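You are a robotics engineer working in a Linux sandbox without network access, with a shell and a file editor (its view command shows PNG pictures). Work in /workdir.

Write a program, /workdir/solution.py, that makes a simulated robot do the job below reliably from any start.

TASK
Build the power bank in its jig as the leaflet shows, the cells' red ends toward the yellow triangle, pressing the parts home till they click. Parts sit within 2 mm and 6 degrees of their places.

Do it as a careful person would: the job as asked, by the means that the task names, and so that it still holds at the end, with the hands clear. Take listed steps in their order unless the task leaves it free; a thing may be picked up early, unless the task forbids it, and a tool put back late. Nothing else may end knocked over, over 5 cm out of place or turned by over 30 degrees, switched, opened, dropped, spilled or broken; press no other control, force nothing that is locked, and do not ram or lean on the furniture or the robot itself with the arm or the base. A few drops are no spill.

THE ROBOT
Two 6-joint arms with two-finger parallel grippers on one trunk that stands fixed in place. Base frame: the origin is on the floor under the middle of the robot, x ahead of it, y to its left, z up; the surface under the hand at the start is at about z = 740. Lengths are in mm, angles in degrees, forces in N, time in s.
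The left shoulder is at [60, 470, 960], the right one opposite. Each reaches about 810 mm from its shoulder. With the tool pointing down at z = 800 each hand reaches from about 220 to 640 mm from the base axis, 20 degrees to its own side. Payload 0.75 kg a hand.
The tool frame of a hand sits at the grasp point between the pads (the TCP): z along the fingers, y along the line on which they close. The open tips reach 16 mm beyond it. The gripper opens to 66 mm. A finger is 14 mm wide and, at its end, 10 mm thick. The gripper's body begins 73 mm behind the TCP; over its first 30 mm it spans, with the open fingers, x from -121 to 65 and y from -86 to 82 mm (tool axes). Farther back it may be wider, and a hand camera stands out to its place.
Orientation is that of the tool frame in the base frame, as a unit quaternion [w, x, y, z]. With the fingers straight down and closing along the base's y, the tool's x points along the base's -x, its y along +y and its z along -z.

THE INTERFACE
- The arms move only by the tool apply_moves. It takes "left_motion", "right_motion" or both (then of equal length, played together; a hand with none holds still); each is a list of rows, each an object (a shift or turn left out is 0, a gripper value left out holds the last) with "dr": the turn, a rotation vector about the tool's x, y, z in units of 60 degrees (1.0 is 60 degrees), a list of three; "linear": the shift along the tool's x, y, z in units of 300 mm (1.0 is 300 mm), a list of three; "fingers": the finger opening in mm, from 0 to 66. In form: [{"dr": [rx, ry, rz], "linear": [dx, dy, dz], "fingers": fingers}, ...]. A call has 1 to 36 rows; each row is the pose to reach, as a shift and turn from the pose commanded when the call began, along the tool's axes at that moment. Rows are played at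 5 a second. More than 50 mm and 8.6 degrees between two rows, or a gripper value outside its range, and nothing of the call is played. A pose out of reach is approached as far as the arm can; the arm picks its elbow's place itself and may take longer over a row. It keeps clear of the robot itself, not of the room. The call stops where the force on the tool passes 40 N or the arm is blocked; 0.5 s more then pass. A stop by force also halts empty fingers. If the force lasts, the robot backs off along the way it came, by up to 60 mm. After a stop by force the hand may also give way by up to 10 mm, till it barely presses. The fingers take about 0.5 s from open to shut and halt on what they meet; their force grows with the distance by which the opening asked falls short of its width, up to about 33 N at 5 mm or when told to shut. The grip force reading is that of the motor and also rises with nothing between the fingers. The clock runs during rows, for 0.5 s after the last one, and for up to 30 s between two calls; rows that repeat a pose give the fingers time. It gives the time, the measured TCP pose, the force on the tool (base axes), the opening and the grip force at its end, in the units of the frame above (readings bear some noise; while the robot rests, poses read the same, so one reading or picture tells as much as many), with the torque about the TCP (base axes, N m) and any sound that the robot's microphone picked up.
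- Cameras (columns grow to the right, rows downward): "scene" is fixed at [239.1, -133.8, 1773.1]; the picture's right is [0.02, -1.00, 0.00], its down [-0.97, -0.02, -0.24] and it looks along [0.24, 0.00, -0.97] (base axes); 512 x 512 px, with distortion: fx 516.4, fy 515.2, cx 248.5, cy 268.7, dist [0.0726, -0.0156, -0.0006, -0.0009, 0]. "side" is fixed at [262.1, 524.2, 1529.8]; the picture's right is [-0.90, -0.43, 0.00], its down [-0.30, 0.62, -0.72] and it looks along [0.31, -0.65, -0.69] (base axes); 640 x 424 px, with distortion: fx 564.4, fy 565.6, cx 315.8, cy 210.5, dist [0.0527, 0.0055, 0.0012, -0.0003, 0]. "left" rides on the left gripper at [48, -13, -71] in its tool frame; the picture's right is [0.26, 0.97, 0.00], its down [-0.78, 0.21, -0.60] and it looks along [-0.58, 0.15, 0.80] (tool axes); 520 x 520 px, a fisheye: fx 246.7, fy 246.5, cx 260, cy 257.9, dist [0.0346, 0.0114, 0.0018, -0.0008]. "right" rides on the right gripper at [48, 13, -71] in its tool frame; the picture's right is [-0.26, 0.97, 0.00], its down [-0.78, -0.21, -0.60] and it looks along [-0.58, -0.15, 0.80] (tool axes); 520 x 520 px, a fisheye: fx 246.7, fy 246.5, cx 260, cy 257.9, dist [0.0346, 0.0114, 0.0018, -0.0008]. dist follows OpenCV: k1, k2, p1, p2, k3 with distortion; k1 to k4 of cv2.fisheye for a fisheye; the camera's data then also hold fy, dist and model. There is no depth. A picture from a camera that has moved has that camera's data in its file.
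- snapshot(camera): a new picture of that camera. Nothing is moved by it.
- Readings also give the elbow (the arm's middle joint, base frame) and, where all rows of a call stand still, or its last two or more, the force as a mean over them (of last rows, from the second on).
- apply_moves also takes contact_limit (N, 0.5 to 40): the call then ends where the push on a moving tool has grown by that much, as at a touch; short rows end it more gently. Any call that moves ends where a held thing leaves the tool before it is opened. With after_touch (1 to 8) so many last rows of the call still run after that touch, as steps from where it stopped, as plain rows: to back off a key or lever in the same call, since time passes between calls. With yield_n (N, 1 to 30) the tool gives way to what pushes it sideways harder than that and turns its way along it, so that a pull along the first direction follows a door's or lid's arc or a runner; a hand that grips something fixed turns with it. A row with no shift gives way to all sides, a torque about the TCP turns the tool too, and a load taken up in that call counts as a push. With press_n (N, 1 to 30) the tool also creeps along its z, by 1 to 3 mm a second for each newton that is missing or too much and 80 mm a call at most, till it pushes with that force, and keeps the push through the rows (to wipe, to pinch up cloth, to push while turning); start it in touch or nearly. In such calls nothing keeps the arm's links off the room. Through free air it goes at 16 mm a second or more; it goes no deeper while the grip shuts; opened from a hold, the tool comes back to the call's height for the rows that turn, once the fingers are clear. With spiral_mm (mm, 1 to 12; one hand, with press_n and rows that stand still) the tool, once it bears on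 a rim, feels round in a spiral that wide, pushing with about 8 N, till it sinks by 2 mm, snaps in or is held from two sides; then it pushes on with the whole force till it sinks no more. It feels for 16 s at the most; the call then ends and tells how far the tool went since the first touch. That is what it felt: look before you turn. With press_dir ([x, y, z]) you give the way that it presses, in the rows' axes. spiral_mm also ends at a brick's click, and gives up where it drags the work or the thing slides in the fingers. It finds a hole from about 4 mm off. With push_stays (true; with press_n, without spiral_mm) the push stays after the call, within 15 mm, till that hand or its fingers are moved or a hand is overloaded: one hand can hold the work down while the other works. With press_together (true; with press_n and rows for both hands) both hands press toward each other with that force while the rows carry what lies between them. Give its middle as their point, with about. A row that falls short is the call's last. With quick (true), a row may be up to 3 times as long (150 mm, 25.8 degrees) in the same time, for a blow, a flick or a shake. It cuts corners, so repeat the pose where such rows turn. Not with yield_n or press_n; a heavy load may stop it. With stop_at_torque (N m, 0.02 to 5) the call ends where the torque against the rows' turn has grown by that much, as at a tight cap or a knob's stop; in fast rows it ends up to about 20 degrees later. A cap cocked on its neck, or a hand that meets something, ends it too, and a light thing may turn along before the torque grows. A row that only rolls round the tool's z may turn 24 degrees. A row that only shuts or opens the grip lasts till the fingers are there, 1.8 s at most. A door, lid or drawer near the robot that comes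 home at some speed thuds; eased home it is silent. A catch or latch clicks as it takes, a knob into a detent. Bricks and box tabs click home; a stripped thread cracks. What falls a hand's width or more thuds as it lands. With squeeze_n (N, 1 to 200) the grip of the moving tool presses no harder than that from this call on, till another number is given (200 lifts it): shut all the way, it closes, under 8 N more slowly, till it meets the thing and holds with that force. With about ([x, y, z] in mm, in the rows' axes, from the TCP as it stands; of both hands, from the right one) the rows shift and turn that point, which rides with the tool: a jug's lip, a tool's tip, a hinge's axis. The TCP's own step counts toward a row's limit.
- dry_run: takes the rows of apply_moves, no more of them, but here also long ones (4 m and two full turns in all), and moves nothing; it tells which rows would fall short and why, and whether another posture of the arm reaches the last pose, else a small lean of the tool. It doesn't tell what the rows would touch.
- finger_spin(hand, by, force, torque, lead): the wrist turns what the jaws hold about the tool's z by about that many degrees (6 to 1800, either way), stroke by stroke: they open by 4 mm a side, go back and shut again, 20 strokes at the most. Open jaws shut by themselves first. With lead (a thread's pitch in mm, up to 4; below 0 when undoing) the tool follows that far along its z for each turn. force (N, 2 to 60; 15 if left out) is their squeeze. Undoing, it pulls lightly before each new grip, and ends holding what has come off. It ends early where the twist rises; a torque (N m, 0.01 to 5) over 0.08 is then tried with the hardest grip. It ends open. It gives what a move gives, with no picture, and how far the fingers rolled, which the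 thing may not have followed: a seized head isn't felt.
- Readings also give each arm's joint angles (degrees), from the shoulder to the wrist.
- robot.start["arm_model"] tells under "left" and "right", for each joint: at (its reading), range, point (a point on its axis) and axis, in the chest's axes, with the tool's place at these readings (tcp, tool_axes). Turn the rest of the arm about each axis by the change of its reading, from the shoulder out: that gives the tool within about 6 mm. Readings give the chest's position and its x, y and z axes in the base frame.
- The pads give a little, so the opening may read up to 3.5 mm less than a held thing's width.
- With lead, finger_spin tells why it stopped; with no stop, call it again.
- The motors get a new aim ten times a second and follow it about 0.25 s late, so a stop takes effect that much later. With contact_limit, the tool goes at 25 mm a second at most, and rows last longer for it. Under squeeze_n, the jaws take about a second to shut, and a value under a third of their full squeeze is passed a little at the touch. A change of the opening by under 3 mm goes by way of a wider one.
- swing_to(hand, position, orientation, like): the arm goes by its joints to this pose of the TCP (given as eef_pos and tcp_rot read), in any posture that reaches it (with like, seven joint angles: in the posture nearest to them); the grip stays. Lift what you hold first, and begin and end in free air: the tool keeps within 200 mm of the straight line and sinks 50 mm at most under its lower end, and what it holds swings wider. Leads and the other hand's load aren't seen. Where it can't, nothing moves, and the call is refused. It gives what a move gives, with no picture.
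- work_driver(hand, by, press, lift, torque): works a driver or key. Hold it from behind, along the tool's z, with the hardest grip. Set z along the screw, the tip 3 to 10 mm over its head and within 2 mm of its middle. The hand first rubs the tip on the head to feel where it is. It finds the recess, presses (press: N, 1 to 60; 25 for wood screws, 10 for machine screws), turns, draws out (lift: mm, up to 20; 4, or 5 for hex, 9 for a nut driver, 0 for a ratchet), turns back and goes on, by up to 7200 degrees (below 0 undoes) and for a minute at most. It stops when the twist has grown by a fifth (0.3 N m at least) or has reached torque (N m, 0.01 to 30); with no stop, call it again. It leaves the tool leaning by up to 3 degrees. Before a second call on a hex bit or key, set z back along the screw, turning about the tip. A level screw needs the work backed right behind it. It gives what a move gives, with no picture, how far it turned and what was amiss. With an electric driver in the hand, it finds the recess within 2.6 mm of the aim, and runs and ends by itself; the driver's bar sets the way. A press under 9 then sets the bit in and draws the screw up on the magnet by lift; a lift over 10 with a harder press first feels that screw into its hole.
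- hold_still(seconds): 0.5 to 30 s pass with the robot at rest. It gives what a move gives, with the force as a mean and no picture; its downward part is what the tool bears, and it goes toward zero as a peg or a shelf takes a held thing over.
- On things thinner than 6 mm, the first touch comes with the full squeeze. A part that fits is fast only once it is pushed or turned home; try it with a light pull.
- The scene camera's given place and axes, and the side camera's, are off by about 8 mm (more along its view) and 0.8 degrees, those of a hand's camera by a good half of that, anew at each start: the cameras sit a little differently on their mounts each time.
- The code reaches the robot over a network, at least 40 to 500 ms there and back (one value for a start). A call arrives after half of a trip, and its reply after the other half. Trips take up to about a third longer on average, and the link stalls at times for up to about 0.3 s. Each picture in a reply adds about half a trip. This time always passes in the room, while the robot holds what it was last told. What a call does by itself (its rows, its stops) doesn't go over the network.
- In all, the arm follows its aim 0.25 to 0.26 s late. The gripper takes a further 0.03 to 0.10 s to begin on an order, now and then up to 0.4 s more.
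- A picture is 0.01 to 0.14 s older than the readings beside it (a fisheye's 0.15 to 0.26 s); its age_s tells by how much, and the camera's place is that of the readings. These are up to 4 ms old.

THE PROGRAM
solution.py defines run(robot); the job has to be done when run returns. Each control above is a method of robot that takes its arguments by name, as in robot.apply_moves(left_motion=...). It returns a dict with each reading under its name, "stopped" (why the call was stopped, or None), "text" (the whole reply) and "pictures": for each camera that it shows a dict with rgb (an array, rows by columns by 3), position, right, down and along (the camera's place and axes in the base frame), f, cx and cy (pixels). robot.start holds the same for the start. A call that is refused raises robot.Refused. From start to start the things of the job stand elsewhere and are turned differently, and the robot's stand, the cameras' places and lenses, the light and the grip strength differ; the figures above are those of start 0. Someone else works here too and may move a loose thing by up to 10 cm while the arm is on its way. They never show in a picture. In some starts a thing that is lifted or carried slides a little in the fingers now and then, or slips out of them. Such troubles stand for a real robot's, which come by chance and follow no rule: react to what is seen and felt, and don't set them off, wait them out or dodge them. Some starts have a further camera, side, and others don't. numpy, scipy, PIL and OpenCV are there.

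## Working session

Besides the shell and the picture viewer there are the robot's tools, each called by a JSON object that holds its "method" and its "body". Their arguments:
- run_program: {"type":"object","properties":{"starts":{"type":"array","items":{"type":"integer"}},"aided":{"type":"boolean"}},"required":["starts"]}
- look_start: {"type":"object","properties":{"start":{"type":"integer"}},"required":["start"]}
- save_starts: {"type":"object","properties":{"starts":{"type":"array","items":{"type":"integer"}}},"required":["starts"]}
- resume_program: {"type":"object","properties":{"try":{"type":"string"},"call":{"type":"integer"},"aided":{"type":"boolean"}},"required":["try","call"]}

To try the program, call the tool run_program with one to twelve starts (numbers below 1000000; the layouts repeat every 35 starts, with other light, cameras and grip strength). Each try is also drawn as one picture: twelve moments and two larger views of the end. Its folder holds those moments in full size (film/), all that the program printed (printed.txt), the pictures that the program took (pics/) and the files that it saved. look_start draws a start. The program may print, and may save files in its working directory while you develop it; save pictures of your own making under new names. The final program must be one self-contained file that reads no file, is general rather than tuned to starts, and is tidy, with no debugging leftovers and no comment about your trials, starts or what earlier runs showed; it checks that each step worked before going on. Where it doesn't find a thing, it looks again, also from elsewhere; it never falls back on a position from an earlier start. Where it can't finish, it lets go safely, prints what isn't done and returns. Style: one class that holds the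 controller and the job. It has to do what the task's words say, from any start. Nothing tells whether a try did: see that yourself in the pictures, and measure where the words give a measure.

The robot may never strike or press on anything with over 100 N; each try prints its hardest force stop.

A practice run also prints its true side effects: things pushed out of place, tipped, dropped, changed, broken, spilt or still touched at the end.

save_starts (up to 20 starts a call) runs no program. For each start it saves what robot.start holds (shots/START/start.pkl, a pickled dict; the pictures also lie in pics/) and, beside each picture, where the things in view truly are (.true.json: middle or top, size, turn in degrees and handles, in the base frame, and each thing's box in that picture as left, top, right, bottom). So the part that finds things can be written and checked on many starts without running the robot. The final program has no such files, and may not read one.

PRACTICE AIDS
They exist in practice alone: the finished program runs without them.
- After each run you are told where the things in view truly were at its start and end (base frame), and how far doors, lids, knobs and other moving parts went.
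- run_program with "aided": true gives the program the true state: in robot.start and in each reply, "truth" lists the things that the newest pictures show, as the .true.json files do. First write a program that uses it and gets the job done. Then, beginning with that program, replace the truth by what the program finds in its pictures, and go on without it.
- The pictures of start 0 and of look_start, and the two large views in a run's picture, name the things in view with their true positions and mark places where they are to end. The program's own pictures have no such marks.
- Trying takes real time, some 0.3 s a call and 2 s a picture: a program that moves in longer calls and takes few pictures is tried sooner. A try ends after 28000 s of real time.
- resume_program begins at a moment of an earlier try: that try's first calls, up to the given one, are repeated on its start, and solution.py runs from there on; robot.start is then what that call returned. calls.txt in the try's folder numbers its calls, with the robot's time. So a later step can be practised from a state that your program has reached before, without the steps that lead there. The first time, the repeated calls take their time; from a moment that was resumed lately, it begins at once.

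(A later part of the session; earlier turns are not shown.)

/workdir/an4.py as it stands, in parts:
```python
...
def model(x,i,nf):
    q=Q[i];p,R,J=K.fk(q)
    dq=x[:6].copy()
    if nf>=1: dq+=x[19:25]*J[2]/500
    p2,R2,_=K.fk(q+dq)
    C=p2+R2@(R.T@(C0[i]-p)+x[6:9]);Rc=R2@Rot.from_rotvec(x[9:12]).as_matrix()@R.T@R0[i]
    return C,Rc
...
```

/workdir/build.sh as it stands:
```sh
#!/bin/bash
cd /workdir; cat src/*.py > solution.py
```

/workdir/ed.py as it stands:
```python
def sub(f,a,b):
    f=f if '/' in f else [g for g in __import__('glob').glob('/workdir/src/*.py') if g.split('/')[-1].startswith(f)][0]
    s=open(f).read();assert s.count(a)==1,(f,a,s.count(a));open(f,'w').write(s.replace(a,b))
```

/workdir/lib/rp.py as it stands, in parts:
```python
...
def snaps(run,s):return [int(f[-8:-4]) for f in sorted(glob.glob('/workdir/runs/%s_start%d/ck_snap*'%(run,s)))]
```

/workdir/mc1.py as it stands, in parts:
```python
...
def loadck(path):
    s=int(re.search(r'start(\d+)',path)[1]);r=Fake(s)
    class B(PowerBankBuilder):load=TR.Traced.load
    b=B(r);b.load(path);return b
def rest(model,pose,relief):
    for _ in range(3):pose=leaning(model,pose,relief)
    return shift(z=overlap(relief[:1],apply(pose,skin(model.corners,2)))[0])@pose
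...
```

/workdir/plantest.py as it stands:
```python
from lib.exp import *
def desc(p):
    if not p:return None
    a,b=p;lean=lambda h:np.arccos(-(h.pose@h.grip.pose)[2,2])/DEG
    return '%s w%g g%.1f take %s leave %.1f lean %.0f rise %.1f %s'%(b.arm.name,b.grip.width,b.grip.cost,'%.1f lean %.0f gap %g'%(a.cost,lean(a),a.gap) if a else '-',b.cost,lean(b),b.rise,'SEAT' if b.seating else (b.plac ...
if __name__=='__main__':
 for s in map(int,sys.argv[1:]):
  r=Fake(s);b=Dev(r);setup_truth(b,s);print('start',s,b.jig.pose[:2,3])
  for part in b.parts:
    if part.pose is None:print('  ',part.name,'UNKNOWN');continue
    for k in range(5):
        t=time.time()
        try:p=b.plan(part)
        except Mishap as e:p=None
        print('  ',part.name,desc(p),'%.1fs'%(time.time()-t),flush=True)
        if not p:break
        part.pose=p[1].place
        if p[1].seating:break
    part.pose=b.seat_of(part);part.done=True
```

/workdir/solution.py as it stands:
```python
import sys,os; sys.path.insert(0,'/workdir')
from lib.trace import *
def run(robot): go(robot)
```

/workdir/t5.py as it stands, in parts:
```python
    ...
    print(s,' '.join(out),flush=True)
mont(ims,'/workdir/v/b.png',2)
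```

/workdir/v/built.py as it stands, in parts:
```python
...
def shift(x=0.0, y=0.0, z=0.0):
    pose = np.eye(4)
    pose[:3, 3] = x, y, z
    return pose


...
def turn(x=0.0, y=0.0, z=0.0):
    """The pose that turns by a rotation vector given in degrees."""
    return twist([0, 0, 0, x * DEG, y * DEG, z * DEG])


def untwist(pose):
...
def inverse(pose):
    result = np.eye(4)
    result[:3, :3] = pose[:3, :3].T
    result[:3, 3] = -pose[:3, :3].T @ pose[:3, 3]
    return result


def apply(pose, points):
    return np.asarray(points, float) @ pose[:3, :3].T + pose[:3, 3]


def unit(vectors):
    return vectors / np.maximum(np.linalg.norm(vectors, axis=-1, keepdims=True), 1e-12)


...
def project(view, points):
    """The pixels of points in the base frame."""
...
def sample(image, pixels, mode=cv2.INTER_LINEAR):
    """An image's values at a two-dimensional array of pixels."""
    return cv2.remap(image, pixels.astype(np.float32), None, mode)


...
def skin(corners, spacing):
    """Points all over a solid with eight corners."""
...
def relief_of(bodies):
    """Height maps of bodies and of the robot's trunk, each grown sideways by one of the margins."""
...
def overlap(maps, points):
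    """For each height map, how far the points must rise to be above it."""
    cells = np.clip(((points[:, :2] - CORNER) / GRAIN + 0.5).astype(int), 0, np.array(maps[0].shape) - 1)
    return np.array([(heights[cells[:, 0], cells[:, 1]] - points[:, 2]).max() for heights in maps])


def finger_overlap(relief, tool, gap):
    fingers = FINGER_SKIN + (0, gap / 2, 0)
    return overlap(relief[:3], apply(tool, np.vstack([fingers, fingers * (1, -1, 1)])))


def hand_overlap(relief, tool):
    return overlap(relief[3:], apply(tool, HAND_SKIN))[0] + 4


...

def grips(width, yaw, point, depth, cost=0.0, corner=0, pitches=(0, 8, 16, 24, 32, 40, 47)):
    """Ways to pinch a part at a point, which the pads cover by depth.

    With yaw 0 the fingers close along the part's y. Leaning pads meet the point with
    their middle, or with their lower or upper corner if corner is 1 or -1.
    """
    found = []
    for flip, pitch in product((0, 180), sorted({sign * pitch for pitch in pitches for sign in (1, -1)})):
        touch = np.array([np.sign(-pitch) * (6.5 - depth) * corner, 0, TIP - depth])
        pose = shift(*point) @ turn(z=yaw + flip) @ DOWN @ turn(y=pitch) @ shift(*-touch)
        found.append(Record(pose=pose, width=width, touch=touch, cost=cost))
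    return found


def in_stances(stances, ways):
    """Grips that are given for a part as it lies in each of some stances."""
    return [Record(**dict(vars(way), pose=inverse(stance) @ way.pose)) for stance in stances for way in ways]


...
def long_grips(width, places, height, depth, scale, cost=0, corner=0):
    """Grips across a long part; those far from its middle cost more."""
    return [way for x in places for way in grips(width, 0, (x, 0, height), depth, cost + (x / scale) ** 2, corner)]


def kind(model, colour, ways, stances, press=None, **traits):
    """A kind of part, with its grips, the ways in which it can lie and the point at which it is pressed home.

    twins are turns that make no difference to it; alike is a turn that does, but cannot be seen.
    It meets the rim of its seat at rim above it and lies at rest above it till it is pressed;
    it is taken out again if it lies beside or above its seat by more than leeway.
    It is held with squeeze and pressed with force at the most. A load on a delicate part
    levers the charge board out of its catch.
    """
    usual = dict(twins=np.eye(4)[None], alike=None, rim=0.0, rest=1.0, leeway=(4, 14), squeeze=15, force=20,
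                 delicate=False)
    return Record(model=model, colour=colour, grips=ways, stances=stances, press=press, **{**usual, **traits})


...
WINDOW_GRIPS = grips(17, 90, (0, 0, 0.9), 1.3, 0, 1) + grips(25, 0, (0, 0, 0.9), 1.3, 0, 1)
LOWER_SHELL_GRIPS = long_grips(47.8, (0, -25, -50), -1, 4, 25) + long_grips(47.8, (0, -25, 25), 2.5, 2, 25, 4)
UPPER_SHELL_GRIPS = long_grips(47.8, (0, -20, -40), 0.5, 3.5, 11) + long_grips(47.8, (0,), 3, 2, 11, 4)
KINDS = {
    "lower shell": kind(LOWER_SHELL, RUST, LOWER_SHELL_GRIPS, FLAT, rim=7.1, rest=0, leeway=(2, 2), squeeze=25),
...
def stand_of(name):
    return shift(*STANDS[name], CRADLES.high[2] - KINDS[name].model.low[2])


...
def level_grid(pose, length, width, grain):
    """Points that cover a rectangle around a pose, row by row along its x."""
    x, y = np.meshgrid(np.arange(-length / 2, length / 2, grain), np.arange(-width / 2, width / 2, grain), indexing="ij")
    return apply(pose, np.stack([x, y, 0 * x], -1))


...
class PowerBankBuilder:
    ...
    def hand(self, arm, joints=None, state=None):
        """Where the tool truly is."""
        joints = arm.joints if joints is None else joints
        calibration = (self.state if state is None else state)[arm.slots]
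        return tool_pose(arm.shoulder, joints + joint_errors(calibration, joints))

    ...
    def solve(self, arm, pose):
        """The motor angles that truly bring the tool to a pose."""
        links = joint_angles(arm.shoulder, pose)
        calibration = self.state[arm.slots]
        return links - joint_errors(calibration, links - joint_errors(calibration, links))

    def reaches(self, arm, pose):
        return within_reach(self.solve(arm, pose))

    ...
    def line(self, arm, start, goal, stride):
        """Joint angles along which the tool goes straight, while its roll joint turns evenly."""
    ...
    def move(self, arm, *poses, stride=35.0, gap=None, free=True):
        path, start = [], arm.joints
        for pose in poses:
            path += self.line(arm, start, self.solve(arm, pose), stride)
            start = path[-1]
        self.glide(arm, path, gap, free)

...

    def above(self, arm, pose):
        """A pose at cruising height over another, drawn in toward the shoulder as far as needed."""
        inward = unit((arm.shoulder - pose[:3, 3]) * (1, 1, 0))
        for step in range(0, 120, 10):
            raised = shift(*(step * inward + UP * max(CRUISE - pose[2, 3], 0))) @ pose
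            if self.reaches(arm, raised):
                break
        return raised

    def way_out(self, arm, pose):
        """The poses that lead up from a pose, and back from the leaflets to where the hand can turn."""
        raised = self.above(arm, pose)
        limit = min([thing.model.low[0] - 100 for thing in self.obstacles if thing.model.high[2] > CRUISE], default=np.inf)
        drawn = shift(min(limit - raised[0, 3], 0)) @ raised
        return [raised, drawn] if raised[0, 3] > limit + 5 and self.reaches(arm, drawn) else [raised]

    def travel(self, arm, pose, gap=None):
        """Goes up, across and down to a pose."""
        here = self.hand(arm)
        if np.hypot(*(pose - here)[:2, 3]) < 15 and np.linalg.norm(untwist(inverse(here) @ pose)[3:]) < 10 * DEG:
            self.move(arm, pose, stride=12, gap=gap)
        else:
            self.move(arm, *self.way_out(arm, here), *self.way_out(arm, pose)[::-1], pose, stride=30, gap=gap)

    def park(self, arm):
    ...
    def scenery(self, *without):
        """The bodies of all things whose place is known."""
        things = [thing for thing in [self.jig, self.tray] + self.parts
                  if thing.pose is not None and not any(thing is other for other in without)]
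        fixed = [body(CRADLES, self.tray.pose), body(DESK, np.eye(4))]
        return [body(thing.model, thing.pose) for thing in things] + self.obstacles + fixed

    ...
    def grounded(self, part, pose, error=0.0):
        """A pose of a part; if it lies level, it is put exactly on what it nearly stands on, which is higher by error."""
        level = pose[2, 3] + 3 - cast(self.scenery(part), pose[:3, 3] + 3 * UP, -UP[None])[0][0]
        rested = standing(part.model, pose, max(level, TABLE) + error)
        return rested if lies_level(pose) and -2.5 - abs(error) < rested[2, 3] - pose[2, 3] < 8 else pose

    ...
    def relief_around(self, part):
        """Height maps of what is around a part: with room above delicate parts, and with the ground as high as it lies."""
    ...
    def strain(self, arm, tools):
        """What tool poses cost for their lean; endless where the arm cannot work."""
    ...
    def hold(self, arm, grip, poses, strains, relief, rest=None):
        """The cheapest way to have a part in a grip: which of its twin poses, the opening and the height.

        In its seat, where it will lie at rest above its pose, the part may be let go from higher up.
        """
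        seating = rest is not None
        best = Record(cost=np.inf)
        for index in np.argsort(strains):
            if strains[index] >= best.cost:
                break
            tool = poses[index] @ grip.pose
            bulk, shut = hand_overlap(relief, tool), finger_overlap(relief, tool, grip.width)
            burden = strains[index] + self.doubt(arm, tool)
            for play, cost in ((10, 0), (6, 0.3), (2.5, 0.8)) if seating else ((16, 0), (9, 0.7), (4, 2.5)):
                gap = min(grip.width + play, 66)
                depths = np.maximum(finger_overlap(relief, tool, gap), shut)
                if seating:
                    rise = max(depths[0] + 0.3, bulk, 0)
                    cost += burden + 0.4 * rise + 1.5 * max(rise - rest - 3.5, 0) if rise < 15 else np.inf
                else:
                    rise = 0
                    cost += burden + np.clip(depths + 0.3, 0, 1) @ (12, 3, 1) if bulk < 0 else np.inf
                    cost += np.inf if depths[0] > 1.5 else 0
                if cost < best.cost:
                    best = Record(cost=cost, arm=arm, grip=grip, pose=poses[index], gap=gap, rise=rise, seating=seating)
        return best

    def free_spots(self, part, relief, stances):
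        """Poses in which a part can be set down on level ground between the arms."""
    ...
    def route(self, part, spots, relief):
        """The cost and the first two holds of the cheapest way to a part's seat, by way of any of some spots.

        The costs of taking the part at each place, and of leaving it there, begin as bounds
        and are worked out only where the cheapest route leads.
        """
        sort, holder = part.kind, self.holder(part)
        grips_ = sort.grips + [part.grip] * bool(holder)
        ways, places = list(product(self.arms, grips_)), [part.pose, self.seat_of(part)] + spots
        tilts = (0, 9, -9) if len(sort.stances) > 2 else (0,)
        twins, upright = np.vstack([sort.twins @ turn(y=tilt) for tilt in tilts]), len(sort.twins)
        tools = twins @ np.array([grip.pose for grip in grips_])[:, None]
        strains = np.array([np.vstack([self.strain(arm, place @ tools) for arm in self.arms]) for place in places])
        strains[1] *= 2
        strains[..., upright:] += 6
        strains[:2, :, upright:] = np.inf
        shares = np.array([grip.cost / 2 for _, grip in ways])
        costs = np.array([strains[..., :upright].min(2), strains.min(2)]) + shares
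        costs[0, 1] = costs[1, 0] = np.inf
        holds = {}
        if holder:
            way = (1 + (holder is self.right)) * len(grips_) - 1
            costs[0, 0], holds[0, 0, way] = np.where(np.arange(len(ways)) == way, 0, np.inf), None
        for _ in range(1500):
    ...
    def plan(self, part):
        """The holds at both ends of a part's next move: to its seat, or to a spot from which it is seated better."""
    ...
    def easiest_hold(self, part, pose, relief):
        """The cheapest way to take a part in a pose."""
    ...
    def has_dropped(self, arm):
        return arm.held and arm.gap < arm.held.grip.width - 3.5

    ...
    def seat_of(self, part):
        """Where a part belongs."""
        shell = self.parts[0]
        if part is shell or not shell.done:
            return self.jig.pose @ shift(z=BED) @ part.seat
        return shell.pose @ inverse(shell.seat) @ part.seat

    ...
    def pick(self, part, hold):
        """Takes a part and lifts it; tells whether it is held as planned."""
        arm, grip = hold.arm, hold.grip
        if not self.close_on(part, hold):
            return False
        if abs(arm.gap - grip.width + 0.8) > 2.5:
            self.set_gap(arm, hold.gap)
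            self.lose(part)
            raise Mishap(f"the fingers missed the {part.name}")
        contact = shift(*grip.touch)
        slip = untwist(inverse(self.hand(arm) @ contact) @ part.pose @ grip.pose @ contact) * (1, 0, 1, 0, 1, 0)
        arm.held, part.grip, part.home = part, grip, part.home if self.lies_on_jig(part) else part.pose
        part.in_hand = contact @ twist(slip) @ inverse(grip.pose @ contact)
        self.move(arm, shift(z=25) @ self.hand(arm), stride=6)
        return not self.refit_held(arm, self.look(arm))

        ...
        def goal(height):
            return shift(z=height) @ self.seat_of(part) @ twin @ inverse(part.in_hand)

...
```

```bash
cd /workdir; ./py - <<'EOF'
from ed import sub
sub('h_','''    def above(self, arm, pose):
        """A pose at cruising height over another, drawn in toward the shoulder as far as needed."""
        inward = unit((arm.shoulder - pose[:3, 3]) * (1, 1, 0))
        for step in range(0, 120, 10):
            raised = shift(*(step * inward + UP * max(CRUISE - pose[2, 3], 0))) @ pose''','''    def above(self, arm, pose, height=CRUISE):
        """A pose at a height over another, drawn in toward the shoulder as far as needed."""
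        inward = unit((arm.shoulder - pose[:3, 3]) * (1, 1, 0))
        for step in range(0, 120, 10):
            raised = shift(*(step * inward + UP * max(height - pose[2, 3], 0))) @ pose''')
sub('h_','''    def way_out(self, arm, pose):
        """The poses that lead up from a pose, and back from the leaflets to where the hand can turn."""
        raised = self.above(arm, pose)
''','''    def way_out(self, arm, pose, height):
        """The poses that lead up from a pose, and back from the leaflets to where the hand can turn."""
        raised = self.above(arm, pose, height)
''')
sub('h_','''    def travel(self, arm, pose, gap=None):
        """Goes up, across and down to a pose."""
        here = self.hand(arm)
        if np.hypot(*(pose - here)[:2, 3]) < 15 and np.linalg.norm(untwist(inverse(here) @ pose)[3:]) < 10 * DEG:
            self.move(arm, pose, stride=12, gap=gap)
        else:
            self.move(arm, *self.way_out(arm, here), *self.way_out(arm, pose)[::-1], pose, stride=30, gap=gap)
''','''    def crossing(self, arm, pose, height):
        """The poses by which the hand gets from where it is to above a pose, at a height."""
        return self.way_out(arm, self.hand(arm), height) + self.way_out(arm, pose, height)[::-1]

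    def carrying_height(self, arm, pose):
        """How low a held part can be carried to a pose, so that it does not fall far if it slips."""
        relief = [np.maximum(heights, TABLE + 26) for heights in relief_of(self.scenery(arm.held))]
        load = apply(arm.held.in_hand, skin(arm.held.model.corners, 8))
        stops = [self.solve(arm, stop) for stop in self.crossing(arm, pose, CRUISE)]
        path = stops[:1] + [joints for ends in zip(stops, stops[1:]) for joints in self.line(arm, *ends, 8)]
        excess = [max(overlap(relief[3:], apply(tool, load))[0], finger_overlap(relief[1:], tool, arm.gap)[2],
                      hand_overlap(relief, tool)) for tool in (self.hand(arm, joints) for joints in path)]
        return CRUISE + min(max(excess) + 14, 0)

    def travel(self, arm, pose, gap=None):
        """Goes up, across and down to a pose."""
        here = self.hand(arm)
        if np.hypot(*(pose - here)[:2, 3]) < 15 and np.linalg.norm(untwist(inverse(here) @ pose)[3:]) < 10 * DEG:
            self.move(arm, pose, stride=12, gap=gap)
        elif arm.held:
            self.move(arm, *self.crossing(arm, pose, self.carrying_height(arm, pose)), pose, stride=12, gap=gap)
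        else:
            self.move(arm, *self.crossing(arm, pose, CRUISE), pose, stride=30, gap=gap)
''')
# spots away from the table's edge
sub('j_','''        strains[1] *= 2
''','''        strains[1] *= 2
        strains[2:] += np.reshape([max(self.tray.pose[0, 3] - 85 - spot[0, 3], 0) / 25 for spot in spots], (-1, 1, 1))
''')
sub('j_','''        and are worked out only where the cheapest route leads.
''','''        and are worked out only where the cheapest route leads. Spots near the table's edge cost more.
''')
# shell grips
sub('f_','''def grips(width, yaw, point, depth, cost=0.0, corner=0, pitches=(0, 8, 16, 24, 32, 40, 47)):
    """Ways to pinch a part at a point, which the pads cover by depth.
''','''def grips(width, yaw, point, depth, cost=0.0, corner=0, pitches=(0, 8, 16, 24, 32, 40, 47), widest=66):
    """Ways to pinch a part at a point, which the pads cover by depth, from an opening of widest at the most.
''')
sub('f_','touch=touch, cost=cost))','touch=touch, cost=cost, widest=widest))')
sub('j_','gap = min(grip.width + play, 66)','gap = min(grip.width + play, grip.widest)')
sub('f_','''def kind(model''','''def slanting_grips(top):
    """Grips across a shell whose walls end at top, with one finger lower than the other."""
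    return [way for roll in (11, -11, 18, -18) for x in (0, -25) for way in in_stances(
        [turn(x=roll)], grips(49, 0, (x, 0, top - abs(roll) * 0.42), 2.2, 9 - x / 10, 0, (0, 16, 32)))]


def kind(model''')
sub('f_','''LOWER_SHELL_GRIPS = long_grips(47.8, (0, -25, -50), -1, 4, 25) + long_grips(47.8, (0, -25, 25), 2.5, 2, 25, 4)
UPPER_SHELL_GRIPS = long_grips(47.8, (0, -20, -40), 0.5, 3.5, 11) + long_grips(47.8, (0,), 3, 2, 11, 4)
''','''LOWER_SHELL_GRIPS = (long_grips(47.8, (0, -25, -50), -1, 4, 25) + long_grips(47.8, (0, -25, 25), 2.5, 2, 25, 4)
                     + slanting_grips(4.5) + grips(2.9, 0, (-6, 0, 1.5), 3, 8, widest=11))
UPPER_SHELL_GRIPS = (long_grips(47.8, (0, -20, -40), 0.5, 3.5, 11) + long_grips(47.8, (0,), 3, 2, 11, 4)
                     + slanting_grips(5.4))
''')
sub('k_','''        return arm.held and arm.gap < arm.held.grip.width - 3.5''','''        return arm.held and arm.gap < max(arm.held.grip.width - 3.5, 0.8)''')
sub('k_','''        if abs(arm.gap - grip.width + 0.8) > 2.5:''','''        if abs(arm.gap - grip.width + 0.8) > 2.5 or arm.gap < 0.8:''')
EOF
cat > t31.py <<'EOF'
from mc1 import *
from plantest import desc
C=pickle.load(open('scratch/mc_drop.pkl','rb'))
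cs=[C[k] for k in (2,11,25)]
cs.append(('/workdir/runs/039_start15/ck_step00.pkl',0,None))
cs.append(('/workdir/runs/039_start27/ck_step07.pkl',7,shift(590.5,-441.7,742.3)@turn(z=30)))
for f,i,pose in cs:
    b=loadck(f);part=b.parts[i]
    if pose is None:
        b,arm,v=ck('039',15,189);part=b.parts[0];pose=shift(372.8,-9.3,756.9)@turn(z=-0.9)@turn(x=29)
    part.pose=b.grounded(part,pose);t=time.time();p=b.plan(part);print(f[14:25],part.name,six(part.pose),desc(p),'%.1f'%(time.time()-t))
# carrying heights
for run,s in (('039',14),('039',33),('039',30)):
  for n in snaps(run,s)[12::3]:
    b,arm,v=ck(run,s,n)
    if arm.held:
        p=arm.held;goal=shift(z=25)@b.seat_of(p)@inverse(p.in_hand)
        if b.reaches(arm,goal) and np.hypot(*(goal-b.hand(arm))[:2,3])>40:t=time.time();print(p.name[:6],'%.0f>%.0f>%.0f (%.1fs)'%(b.hand(arm)[2,3],b.carrying_height(arm,goal),goal[2,3],time.time()-t),end=' | ')
  print()
EOF
./py t31.py; grep -h 'gap 0\.\|gap -0' runs/039_start*/log.txt | head -3; grep -c . runs/039_start14/calls.txt
```

```text
039_start14 upper shell [340.84 126.6  754.33 -16.42   0.49   5.39] None 0.8
038_start11 lower shell [ 335.02  122.66  755.4     0.1   -29.92 -177.13] left w2.9 g8.0 take 2.6 lean 19 gap 11 leave 0.0 lean 0 rise 0.0 SEAT 0.3
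039_start29 upper shell [348.4  -28.29 754.35 -17.15   0.54   3.5 ] None 0.8
039_start15 lower shell [372.8   -9.3  756.9   29.    -0.23  -0.88] None 0.5
039_start27 button [ 590.5 -441.7  747.5    0.     0.    30. ] right w9 g0.0 take 0.0 lean 0 gap 25 leave 0.9 lean 0 rise 1.4 SEAT 0.1
cell 788>810>809 (0.3s) | cell 785>816>809 (0.1s) | charge 785>809>807 (0.1s) | indica 790>815>815 (0.1s) | button 780>820>820 (0.1s) | 
cell 784>809>808 (0.2s) | 
cell 789>814>809 (0.2s) | charge 784>809>807 (0.1s) | indica 790>813>814 (0.1s) | button 792>819>820 (0.2s) | port p 779>825>814 (0.2s) | upper  793>815>813 (0.1s) | 
634
```

```bash
cd /workdir; cat > t32.py <<'EOF'
from mc1 import *
from plantest import desc
C=pickle.load(open('scratch/mc_drop.pkl','rb'))
cs=[C[k] for k in (2,25)]
cs.append(('/workdir/runs/039_start15/ck_step00.pkl',0,None))
for f,i,pose in cs:
    b=loadck(f);part=b.parts[i]
    if pose is None:
        b,arm,v=ck('039',15,189);part=b.parts[0];pose=shift(372.8,-9.3,756.9)@turn(z=-0.9)@turn(x=29)
    part.pose=pose;rel=b.relief_around(part);print(part.name,six(pose),'spots',len(b.free_spots(part,rel,FLAT[:1])))
    rows=[]
    for arm in b.arms:
        for g in part.kind.grips:
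            if g.cost<8:continue
            tool=pose@g.pose;st=b.strain(arm,tool);seat=b.strain(arm,b.seat_of(part)@g.pose)
            if np.isfinite(st):
                d=max(finger_overlap(rel,tool,g.width+4)[0],finger_overlap(rel,tool,g.width)[0])
                rows.append((round(max(d,hand_overlap(rel,tool)+1.5),1),arm.name,g.width,round(d,1),round(hand_overlap(rel,tool),1),round(float(st),1),round(float(seat),1),round(np.arcsin(g.pose[2,1])/DEG)))
    for r in sorted(rows)[:5]:print('   ',*r)
EOF
./py t32.py
```

```text
upper shell [340.84 126.6  754.33 -16.42   0.49   5.39] spots 2
    2.6 left 49 2.6 -11.7 0.2 0.8 -11
    2.6 left 49 2.6 -11.6 0.2 0.8 11
    3.2 left 49 3.2 -17.2 0.2 0.8 11
    3.2 left 49 3.2 -17.0 0.2 0.8 -11
    3.7 left 49 3.7 -16.4 0.0 2.3 -18
upper shell [348.4  -28.29 754.35 -17.15   0.54   3.5 ] spots 2
    3.2 left 49 3.2 -15.1 0.0 2.3 18
    3.2 left 49 3.2 -15.0 0.0 2.3 -18
    3.2 left 49 3.2 1.0 6.9 7.9 11
    3.2 right 49 3.2 -15.1 0.0 2.3 18
    3.2 right 49 3.2 -15.0 0.0 2.3 -18
lower shell [372.8   -9.3  756.9   29.    -0.23  -0.88] spots 2
    -9.1 right 2.9 -9.1 -21.6 5.8 inf 0
    -9.1 right 2.9 -9.1 -21.6 7.8 inf 0
    -8.2 right 2.9 -8.2 -18.2 7.4 inf 0
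    -8.2 right 2.9 -8.2 -18.1 6.2 inf 0
    -8.2 right 2.9 -8.2 -17.7 6.2 inf 0
```

```bash
cd /workdir; cat > t33.py <<'EOF'
from mc1 import *
rng=np.random.default_rng(1)
res={}
for f in ('039_start14','039_start29','039_start33'):
    b=loadck('/workdir/runs/%s/ck_step10.pkl'%f);part=b.parts[10];rel=relief_of(b.scenery(part))
    for dy in range(-95,-45,7):
        pose=rest(part.model,b.jig.pose@shift(-22,dy,60)@turn(z=rng.normal(0,3)),rel);part.pose=pose
        tilt=np.arcsin(pose[2,1])/DEG;best=[]
        for roll in (0,7,-7,14,-14,21,-21):
            for x in (0,-25,25,-50,50,70,-70):
                for cover in (1.5,2.5):
                    g=in_stances([turn(x=roll)],grips(49,0,(x,0,5.4-abs(roll)*.42),cover,pitches=(0,)))
                    for w in g:
                        tool=pose@w.pose;d=max(finger_overlap(rel,tool,53)[0],finger_overlap(rel,tool,49)[0])
                        if hand_overlap(rel,tool)<0:best.append((round(max(d,0.5)+abs(x)/100,1),round(d,1),roll,x,cover))
        h=b.easiest_hold(part,pose,rel)
        print(f[4:],dy,'z%.0f tilt %.0f'%(pose[2,3],tilt),'now %.0f'%h.cost,*[str(tuple(float(v) for v in r[1:])) for r in sorted(set(best))[:3]])
EOF
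./py t33.py
```

```text
start14 -95 z758 tilt 0 now 0 (-9.3, 0.0, 0.0, 1.5) (-9.3, 7.0, 0.0, 1.5) (-8.3, 0.0, 0.0, 2.5)
start14 -88 z758 tilt -24 now 9 (-7.6, -7.0, 0.0, 1.5) (-7.0, -14.0, 0.0, 1.5) (-6.6, -7.0, 0.0, 2.5)
start14 -81 z755 tilt -20 now 10 (-7.8, -7.0, 0.0, 1.5) (-6.9, -7.0, 0.0, 2.5) (-4.1, 0.0, 0.0, 2.5)
start14 -74 z755 tilt -19 now inf (0.5, -21.0, 70.0, 1.5) (1.5, -21.0, 70.0, 2.5) (1.5, -7.0, 70.0, 2.5)
start14 -67 z758 tilt -1 now 1 (-9.2, 0.0, 0.0, 1.5) (-8.2, 0.0, 0.0, 2.5) (-2.1, -7.0, 0.0, 1.5)
start14 -60 z755 tilt 10 now inf (0.7, 0.0, 0.0, 1.5) (0.7, 0.0, -25.0, 1.5) (1.7, 0.0, -25.0, 2.5)
start14 -53 z762 tilt 27 now 13 (-3.7, 0.0, 0.0, 1.5) (-2.8, 0.0, 0.0, 2.5) (-0.8, 7.0, 0.0, 1.5)
start14 -46 z782 tilt 12 now 1 (-16.0, -14.0, 0.0, 1.5) (-14.9, -14.0, 0.0, 2.5) (-14.8, -7.0, 0.0, 1.5)
start29 -95 z758 tilt 0 now 0 (-9.3, 0.0, 0.0, 1.5) (-9.3, 7.0, 0.0, 1.5) (-8.3, 0.0, 0.0, 2.5)
start29 -88 z758 tilt -26 now 9 (-7.8, -14.0, 0.0, 1.5) (-7.2, -7.0, 0.0, 1.5) (-6.9, -14.0, 0.0, 2.5)
start29 -81 z755 tilt -21 now 10 (-7.5, -7.0, 0.0, 1.5) (-6.5, -7.0, 0.0, 2.5) (-4.1, 0.0, 0.0, 1.5)
start29 -74 z754 tilt -17 now inf (2.9, -14.0, -70.0, 1.5) (3.1, -14.0, -50.0, 1.5) (3.4, -14.0, -25.0, 1.5)
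start29 -67 z758 tilt 0 now 1 (-9.3, 0.0, 0.0, 1.5) (-8.3, 0.0, 0.0, 2.5) (-1.9, -7.0, 0.0, 1.5)
start29 -60 z755 tilt 11 now inf (-6.8, 0.0, 70.0, 1.5) (-5.8, 0.0, 70.0, 2.5) (-4.1, 0.0, 70.0, 1.5)
start29 -53 z806 tilt 26 now 5 (-44.8, 0.0, 0.0, 1.5) (-44.0, 0.0, 0.0, 2.5) (-40.8, 7.0, 0.0, 1.5)
start29 -46 z769 tilt 24 now 5 (-8.4, 0.0, 0.0, 1.5) (-7.3, 0.0, 0.0, 2.5) (-6.2, -7.0, 0.0, 1.5)Traceback (most recent call last):
  File "/workdir/t33.py", line 5, in <module>
    b=loadck('/workdir/runs/%s/ck_step10.pkl'%f);part=b.parts[10];rel=relief_of(b.scenery(part))
  File "/workdir/mc1.py", line 8, in loadck
    b=B(r);b.load(path);return b
           ~~~~~~^^^^^^
  File "/workdir/lib/trace.py", line 47, in load
    d=pickle.load(open(path,'rb'));s.robot.n=d['n'];Traced.shots=d['shots'];s.state,s.covariance=d['state'],d['cov'];s.jig.pose,s.tray.pose=d['jig'],d['tray']
                  ~~~~^^^^^^^^^^^
FileNotFoundError: [Errno 2] No such file or directory: '/workdir/runs/039_start33/ck_step10.pkl'
```

```bash
cd /workdir; ./py - <<'EOF'
from ed import sub
sub('f_','''                     + slanting_grips(5.4))''','''                     + slanting_grips(5.4) + long_grips(47.8, (0, 60), 4.9, 1.1, 25, 10))''')
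sub('j_','''        foot, spots = skin(model.corners, 2.5), []
''','''        foot, spots = skin(model.corners, 2.5), []
        if model in (LOWER_SHELL, UPPER_SHELL):
            stands = [self.tray.pose @ stand_of(part.name) @ turn(z=yaw) for yaw in (0, 180)]
            spots += [pose for pose in stands if overlap(relief[:1], apply(pose, foot))[0] < 0.5]
''')
sub('j_','if model in (LOWER_SHELL, UPPER_SHELL):','if model is LOWER_SHELL or model is UPPER_SHELL:')
sub('j_','can be set down on level ground between the arms."""','can be set down: on level ground between the arms, or a shell on its stand."""')
EOF
./py t31.py | head -5; ./py - <<'EOF'
from lib.rp import *
import re
ims=[];L=[]
for s in (14,16,20,22,28,29,30,32,34):
    txt=open('/workdir/runs/039_start%d/log.txt'%s).read()
    n=int(re.search(r'(\d+) +\d+ STEP 6',txt)[1]);n=max(k for k in snaps('039',s) if k<=n)
    b,arm,v=ck('039',s,n)
    g=level_grid(b.jig.pose@shift(z=38),240,70,0.8)
    ims.append(cv2.cvtColor(np.ascontiguousarray(sample(v.rgb,project(v,g))[::-1,::-1]),cv2.COLOR_RGB2BGR));
    cv2.putText(ims[-1],str(s),(2,14),0,0.5,(0,255,255),1)
cv2.imwrite('/workdir/v/b.png',np.hstack(ims))
EOF
```

```text
039_start14 upper shell [340.84 126.6  754.33 -16.42   0.49   5.39] None 1.0
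038_start11 lower shell [ 335.02  122.66  755.4     0.1   -29.92 -177.13] left w2.9 g8.0 take 2.6 lean 19 gap 11 leave 0.0 lean 0 rise 0.0 SEAT 0.3
039_start29 upper shell [348.4  -28.29 754.35 -17.15   0.54   3.5 ] None 0.9
039_start15 lower shell [372.8   -9.3  756.9   29.    -0.23  -0.88] right w2.9 g8.0 take 5.8 lean 29 gap 11 leave 0.0 lean 0 rise 0.0 (array([332., -61., 760.]), 179, 'up1.0') 0.3
039_start27 button [ 590.5 -441.7  747.5    0.     0.    30. ] right w9 g0.0 take 0.0 lean 0 gap 25 leave 0.9 lean 0 rise 1.4 SEAT 0.1
```

View /workdir/v/b.png

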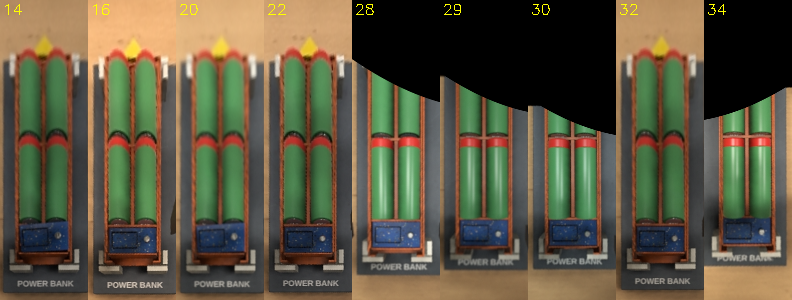

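```bash
cd /workdir; grep -l Traceback runs/0{35,38,39}_start*/log.txt | while read f; do echo $f $(grep -E '^[A-Za-z.]*(Error|error|Refused)' $f | head -1); done; cat src/d_vision.py; ./build.sh; awk 'length>120{print FILENAME":"FNR": "length}' src/*.py | tr '\n' ' '; ./py -m pyflakes solution.py 2>&1 | head
```

```text
runs/035_start18/log.txt TimeoutError: cap
runs/035_start19/log.txt TimeoutError: cap
runs/035_start26/log.txt TimeoutError: cap
runs/038_start26/log.txt TimeoutError: cap
runs/039_start33/log.txt TimeoutError: cap
# --------------------------------------------------------------------- vision

OPPONENT = np.array([[0.3, 0.3, 0.3], [0.9, -0.9, 0.0], [0.5, 0.5, -1.0]], np.float32)
BLOOM = 0.5  # pixels by which bright areas may seem to swell


def camera_pose(picture):
    left, _, right = np.linalg.svd(np.array([picture[k] for k in ("right", "down", "along")], float).T)
    pose = shift(*picture["position"])
    pose[:3, :3] = left @ right
    return pose


def view_of(picture):
    """A picture with its lens and the pose of its camera."""
    rgb = np.ascontiguousarray(picture["rgb"][..., :3])
    return Record(rgb=rgb, tones=rgb.astype(np.float32) @ OPPONENT.T, pose=camera_pose(picture),
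                  fisheye=picture.get("model") == "fisheye",
                  dist=np.r_[picture.get("dist", []), np.zeros(5)][:5],
                  focal=np.array([picture["f"], picture.get("fy", picture["f"])], float),
                  centre=np.array([picture["cx"], picture["cy"]], float),
                  usable=np.ones(rgb.shape[:2], np.uint8), novelty=np.ones(rgb.shape[:2], np.float32), fingers=[])


def project(view, points):
    """The pixels of points in the base frame."""
    local = (points - view.pose[:3, 3]) @ view.pose[:3, :3]
    k = view.dist
    if view.fisheye:
        radius = np.hypot(local[..., 0], local[..., 1]) + 1e-9
        angle = np.arctan2(radius, local[..., 2])
        square = np.minimum(angle * angle, 2.5)
        bent = angle * (1 + square * (k[0] + square * (k[1] + square * (k[2] + square * k[3]))))
        flat = local[..., :2] * (bent / radius)[..., None]
    else:
        depth = np.maximum(local[..., 2], 1.0)
        x, y = local[..., 0] / depth, local[..., 1] / depth
        square = np.minimum(x * x + y * y, 1.5)
        scale = 1 + square * (k[0] + square * (k[1] + square * k[4]))
        flat = np.stack([x * scale + 2 * k[2] * x * y + k[3] * (square + 2 * x * x),
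                         y * scale + k[2] * (square + 2 * y * y) + 2 * k[3] * x * y], -1)
    return flat * view.focal + view.centre


def sample(image, pixels, mode=cv2.INTER_LINEAR):
    """An image's values at a two-dimensional array of pixels."""
    return cv2.remap(image, pixels.astype(np.float32), None, mode)


def in_sight(view, pixels):
    return sample(view.usable, pixels[None], cv2.INTER_NEAREST)[0] > 0


def body(model, pose, barred=False):
    """A model in a pose; no part is sought on a barred body."""
    return Record(model=model, pose=pose, barred=barred)


def cast(bodies, origin, rays, favoured=0):
    """The depth, shaded colour and index of the body that each ray meets first, and how squarely it does.

    So many of the first bodies are seen even where they have sunk a little into the others.
    """
    depth = np.full(len(rays), np.inf)
    colour = np.zeros((len(rays), 3))
    owner, square = np.full(len(rays), -1), np.ones(len(rays))
    for index, thing in enumerate(bodies):
        model, rot = thing.model, thing.pose[:3, :3]
        start, along = (origin - thing.pose[:3, 3]) @ rot, rays @ rot + 1e-9
        first, second = (model.low - start) / along, (model.high - start) / along
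        enter, leave = np.minimum(first, second).max(1), np.maximum(first, second).min(1)
        near = np.flatnonzero((enter <= leave + 1e-3) & (leave > 0) & (enter < depth))
        height = (model.planes[:, :3] @ start + model.planes[:, 3]).astype(np.float32)[:, None]
        for begin in range(0, len(near), 2000):
            chosen = near[begin:begin + 2000]
            slope = model.planes[:, :3] @ along[chosen].T.astype(np.float32)
            slope[slope == 0] = 1e-9
            reach = -height / slope
            entries = np.where(slope < 0, reach, np.float32(-1))
            enter = np.maximum.reduceat(entries, model.starts)
            leave = np.minimum.reduceat(np.where(slope > 0, reach, np.float32(1e9)), model.starts)
            enter = np.where((enter < leave) & (enter > 0), enter, np.inf)
            solid, enter = enter.argmin(0), enter.min(0) + 1.5 * (index >= favoured > 0)
            hit = enter < depth[chosen]
            face = (entries[:, hit] * (model.owners[:, None] == solid[hit])).argmax(0)
            light = 0.62 + 0.38 * np.clip(model.planes[face, :3] @ rot[2], -0.3, 1)
            chosen = chosen[hit]
            depth[chosen], owner[chosen], square[chosen] = enter[hit], index, -slope[face, hit]
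            colour[chosen] = model.colours[face] * light[:, None]
    return depth, colour, owner, square


def outline(view, group, others, spacing=3.0):
    """Points on the visible edges of a group of bodies, with the contrast expected there.

    A face seen at a glancing angle mirrors what lies behind it, and its marks cannot be made out.
    """
    origin = view.pose[:3, 3]
    points, tangents = [], []
    for thing in group:
        edges = thing.model.edges @ thing.pose[:3, :3].T
        first, last = edges[:, 0] + thing.pose[:3, 3], edges[:, 1] + thing.pose[:3, 3]
        facing = np.einsum("ijk,ik->ij", edges[:, 2:4], origin - first) > 0
        crease = np.einsum("ij,ij->i", edges[:, 2], edges[:, 3]) < 0.85
        legible = ~edges[:, 4].any(1) | (np.abs(np.einsum("ij,ij->i", edges[:, 4], unit(origin - first))) > 0.33)
        drawn = ((facing[:, 0] != facing[:, 1]) | (crease & facing[:, 0])) & legible
        first, last = first[drawn], last[drawn]
        length = np.linalg.norm(project(view, last) - project(view, first), axis=1)
        count = np.where(length > 0.8, np.clip(np.round(length / spacing), 1, 70), 0).astype(int)
        edge = np.repeat(np.arange(len(count)), count)
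        part = (np.arange(len(edge)) - np.repeat(np.cumsum(count) - count, count) + 0.5) / count[edge]
        points.append(first[edge] + part[:, None] * (last - first)[edge])
        tangents.append(unit(last - first)[edge])
    points, tangents = np.vstack(points), np.vstack(tangents)
    if len(points):
        seen = in_sight(view, project(view, points))
        points, tangents = points[seen], tangents[seen]
    bodies = group + others + view.fingers
    distance = np.linalg.norm(points - origin, axis=1)
    rays = (points - origin) / distance[:, None]
    aside = unit(np.cross(rays, tangents)) / view.focal[0]
    seen = cast(bodies, origin, rays, len(group))[0] > distance - 0.15
    points, tangents, rays, aside = points[seen], tangents[seen], rays[seen], aside[seen]
    rays = np.vstack([rays + 0.8 * aside, rays - 0.8 * aside])
    _, colour, owner, square = cast(bodies, origin, rays, len(group))
    glancing = (square < 0.5) & (owner < len(group))
    gloss = (1 - square[glancing, None]) ** 4
    mirrored = cast(others, origin, rays[glancing])[1]
    colour[glancing] = np.sqrt((1 - gloss) * colour[glancing] ** 2 + gloss * mirrored ** 2)
    colour, owner = colour.reshape(2, -1, 3), owner.reshape(2, -1)
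    contrast = (colour[0] - colour[1]) @ OPPONENT.T
    strength = np.linalg.norm(contrast, axis=1)
    keep = (strength > 7) & (owner >= 0).all(0) & (owner < len(group)).any(0)
    return Record(points=points[keep], tangents=tangents[keep], contrast=unit(contrast[keep]),
                  weight=np.minimum(strength[keep] / 45, 1.0), view=view)


def edge_normals(edges, motion):
    """The pixels of moved edge points and the directions across their edges."""
    view = edges.view
    points, tangents = apply(motion, edges.points), edges.tangents @ motion[:3, :3].T
    pixels = project(view, points)
    along = unit(project(view, points + 0.1 * tangents) - pixels)
    return pixels, along, np.stack([-along[:, 1], along[:, 0]], 1)


def edge_response(change, contrast):
    """How well changes of tone agree with the expected contrast, from 0 to 1."""
    agreed = np.maximum((change * contrast).sum(-1), 0)
    return agreed * agreed / ((np.linalg.norm(change, axis=-1) + 1e-3) * (agreed + 14))


def probe(edges, motion, reach):
    """For each edge point, the three best edges in the picture within reach pixels."""
    pixels, along, across = edge_normals(edges, motion)
    steps = np.arange(-2 * reach - 3, 2 * reach + 4) / 2
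    line = pixels[:, None] + steps[:, None] * across[:, None]
    profile = sum(sample(edges.view.tones, line + side * along[:, None]) for side in (-1, 0, 1)) / 3
    change = (profile[:, 4:] + profile[:, 3:-1] - profile[:, 1:-3] - profile[:, :-4]) / 1.5
    slope = (change * edges.contrast[:, None]).sum(-1)
    before, middle, after = slope[:, :-2], slope[:, 1:-1], slope[:, 2:]
    quality = edge_response(change, edges.contrast[:, None])[:, 1:-1]
    quality = quality * ((middle >= before) & (middle > after) & (middle > 3))
    place = steps[3:-3] + 0.25 * (after - before) / np.maximum(2 * middle - before - after, 1e-6)
    best = np.argsort(-quality, axis=1)[:, :3]
    return Record(pixels=pixels, across=across, place=np.take_along_axis(place, best, 1),
                  quality=np.take_along_axis(quality, best, 1))


def best_slide(edges, reach):
    """The shift in the base frame, across the line of sight, that best lays edges on the picture."""
    view = edges.view
    pick = np.unique(np.linspace(0, len(edges.points) - 1, 220).astype(int))
    points, weight = edges.points[pick], edges.weight[pick]
    pixels, _, across = (values[pick] for values in edge_normals(edges, np.eye(4)))
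    middle = np.average(points, 0, np.linalg.norm(points - view.pose[:3, 3], axis=1) ** -2)
    sight = middle - view.pose[:3, 3]
    size = np.linalg.norm(sight) / view.focal[0]
    first = unit(np.cross(sight, view.pose[:3, 1]))
    axes = np.array([first, unit(np.cross(sight, first))]) * size
    flow = np.stack([project(view, points + axis) - pixels for axis in axes], 1)
    stride = max(1.0, reach / size / 18)
    steps = np.arange(-reach / size, reach / size + 1e-6, stride)
    grid = np.array([step for step in product(steps, steps) if np.hypot(*step) <= reach / size] or [(0, 0)])
    moved = pixels[:, None] + grid @ flow
    aside = (0.7 + 0.6 * stride) * across[:, None]
    change = sample(view.tones, moved + aside) - sample(view.tones, moved - aside)
    score = weight @ edge_response(change, edges.contrast[pick, None])
    score *= 1 - 0.1 * (grid ** 2).sum(1) * (size / reach) ** 2
    return grid[score.argmax()] @ axes


def edge_slopes(edges, motion, across, handle):
    """How far each point moves across its edge for the six motions of the handle frame."""
    points = apply(motion, edges.points)
    pixels = project(edges.view, points)
    gradient = np.stack([((project(edges.view, points + 0.05 * axis) - pixels) * across).sum(1) / 0.05
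                         for axis in handle[:3, :3].T], 1)
    return np.hstack([gradient, np.cross(apply(inverse(handle), points), gradient)])


def matches(found, offset, width):
    """The distance to the likeliest edge of each point, and the trust it deserves."""
    errors = found.place - offset[:, None]
    trust = found.quality / (1 + (errors / width) ** 2) ** 2
    best = trust.argmax(1)[:, None]
    return np.take_along_axis(errors, best, 1)[:, 0], np.take_along_axis(trust, best, 1)[:, 0]


def fit(views, group, others, handle, sigma, search=0.0, reaches=(6, 3, 2), start=None, rigid=False):
    """Moves a group of bodies onto its edges in the views.

    The motion is sought in the frame handle, where sigma tells how far it may be expected
    to go. search is how far to look for the group first; with rigid, the others go along.
    The result holds the motion, the share of the edges that was found, and what the
    pictures alone tell about the motion.
    """
    def motion_of(values):
        return handle @ twist(values) @ inverse(handle)

    def traced(values):
        moved = [body(thing.model, motion_of(values) @ thing.pose) for thing in group + others]
        sets = [outline(view, moved[:len(group)], moved[len(group):] if rigid else others) for view in views]
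        return [edges for edges in sets if len(edges.points) >= 8], inverse(motion_of(values))

    step = np.zeros(6) if start is None else np.array(start, float)
    result = Record(motion=np.eye(4), step=step, score=0.0, count=0, handle=handle,
                    information=np.zeros((6, 6)), pull=np.zeros(6))
    sets, back = traced(step)
    if sets and search:
        step[:3] += best_slide(sets[-1], search) @ handle[:3, :3]
        sets, back = traced(step)
    for stage, reach in enumerate(reaches):
        if stage == len(reaches) - 1 and stage:
            sets, back = traced(step)
        if not sets:
            return result
        found = [probe(edges, motion_of(step) @ back, reach) for edges in sets]
        for width in (0.7 * reach, 0.5 * reach, 0.4 * reach, 0.35 * reach):
            information, pull, agreed, total = np.zeros((6, 6)), np.zeros(6), 0.0, 0.0
            motion = motion_of(step) @ back
            for edges, hits in zip(sets, found):
                offset = ((project(edges.view, apply(motion, edges.points)) - hits.pixels) * hits.across).sum(1)
                errors, trust = matches(hits, offset, width)
                slopes = edge_slopes(edges, motion, hits.across, shift(*(handle[:3, :3] @ step[:3])) @ handle)
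                weight = trust * edges.weight / (0.3 + 0.5 * width ** 2)
                swelling = weight * edges.contrast[:, 0] / np.sqrt(weight @ edges.contrast[:, 0] ** 2 + BLOOM ** -2)
                information += slopes.T @ (slopes * weight[:, None]) - np.outer(swelling @ slopes, swelling @ slopes)
                pull += slopes.T @ (weight * errors) - swelling @ slopes * (swelling @ errors)
                agreed += edges.weight @ np.minimum(matches(hits, offset, 1.5)[1] / 0.6, 1)
                total += edges.weight.sum()
            step = step + np.linalg.solve(information + np.diag(sigma ** -2.0), pull - step / sigma ** 2)
    result.motion, result.step, result.score, result.count = motion_of(step), step, agreed / total, total
    result.information, result.pull = information, step / sigma ** 2
    return result
src/c_models.py:83: 121 src/e_arms.py:27: 121 src/f_grips.py:40: 121 src/f_grips.py:179: 122 src/g_search.py:5: 121 src/g_search.py:43: 122 src/g_search.py:55: 125 src/g_search.py:136: 129 src/g_search.py:176: 124 src/h_control.py:13: 125 src/h_control.py:86: 121 src/h_control.py:155: 123 src/h_control.py:226: 123 src/i_sight.py:214: 138 src/i_sight.py:248: 127 src/i_sight.py:269: 122 src/i_sight.py:335: 121 src/i_sight.py:338: 122 src/j_plan.py:4: 123 src/j_plan.py:124: 122 src/j_plan.py:125: 124 src/j_plan.py:160: 121 src/j_plan.py:163: 123 src/k_job.py:69: 134 src/k_job.py:71: 126 src/k_job.py:77: 122 src/k_job.py:81: 134 src/k_job.py:102: 121 src/k_job.py:103: 130 src/k_job.py:192: 122 src/k_job.py:238: 122 src/k_job.py:255: 121 src/k_job.py:264: 124 src/k_job.py:311: 123 src/l_run.py:22: 125 
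python3.13: No module named pyflakes
```

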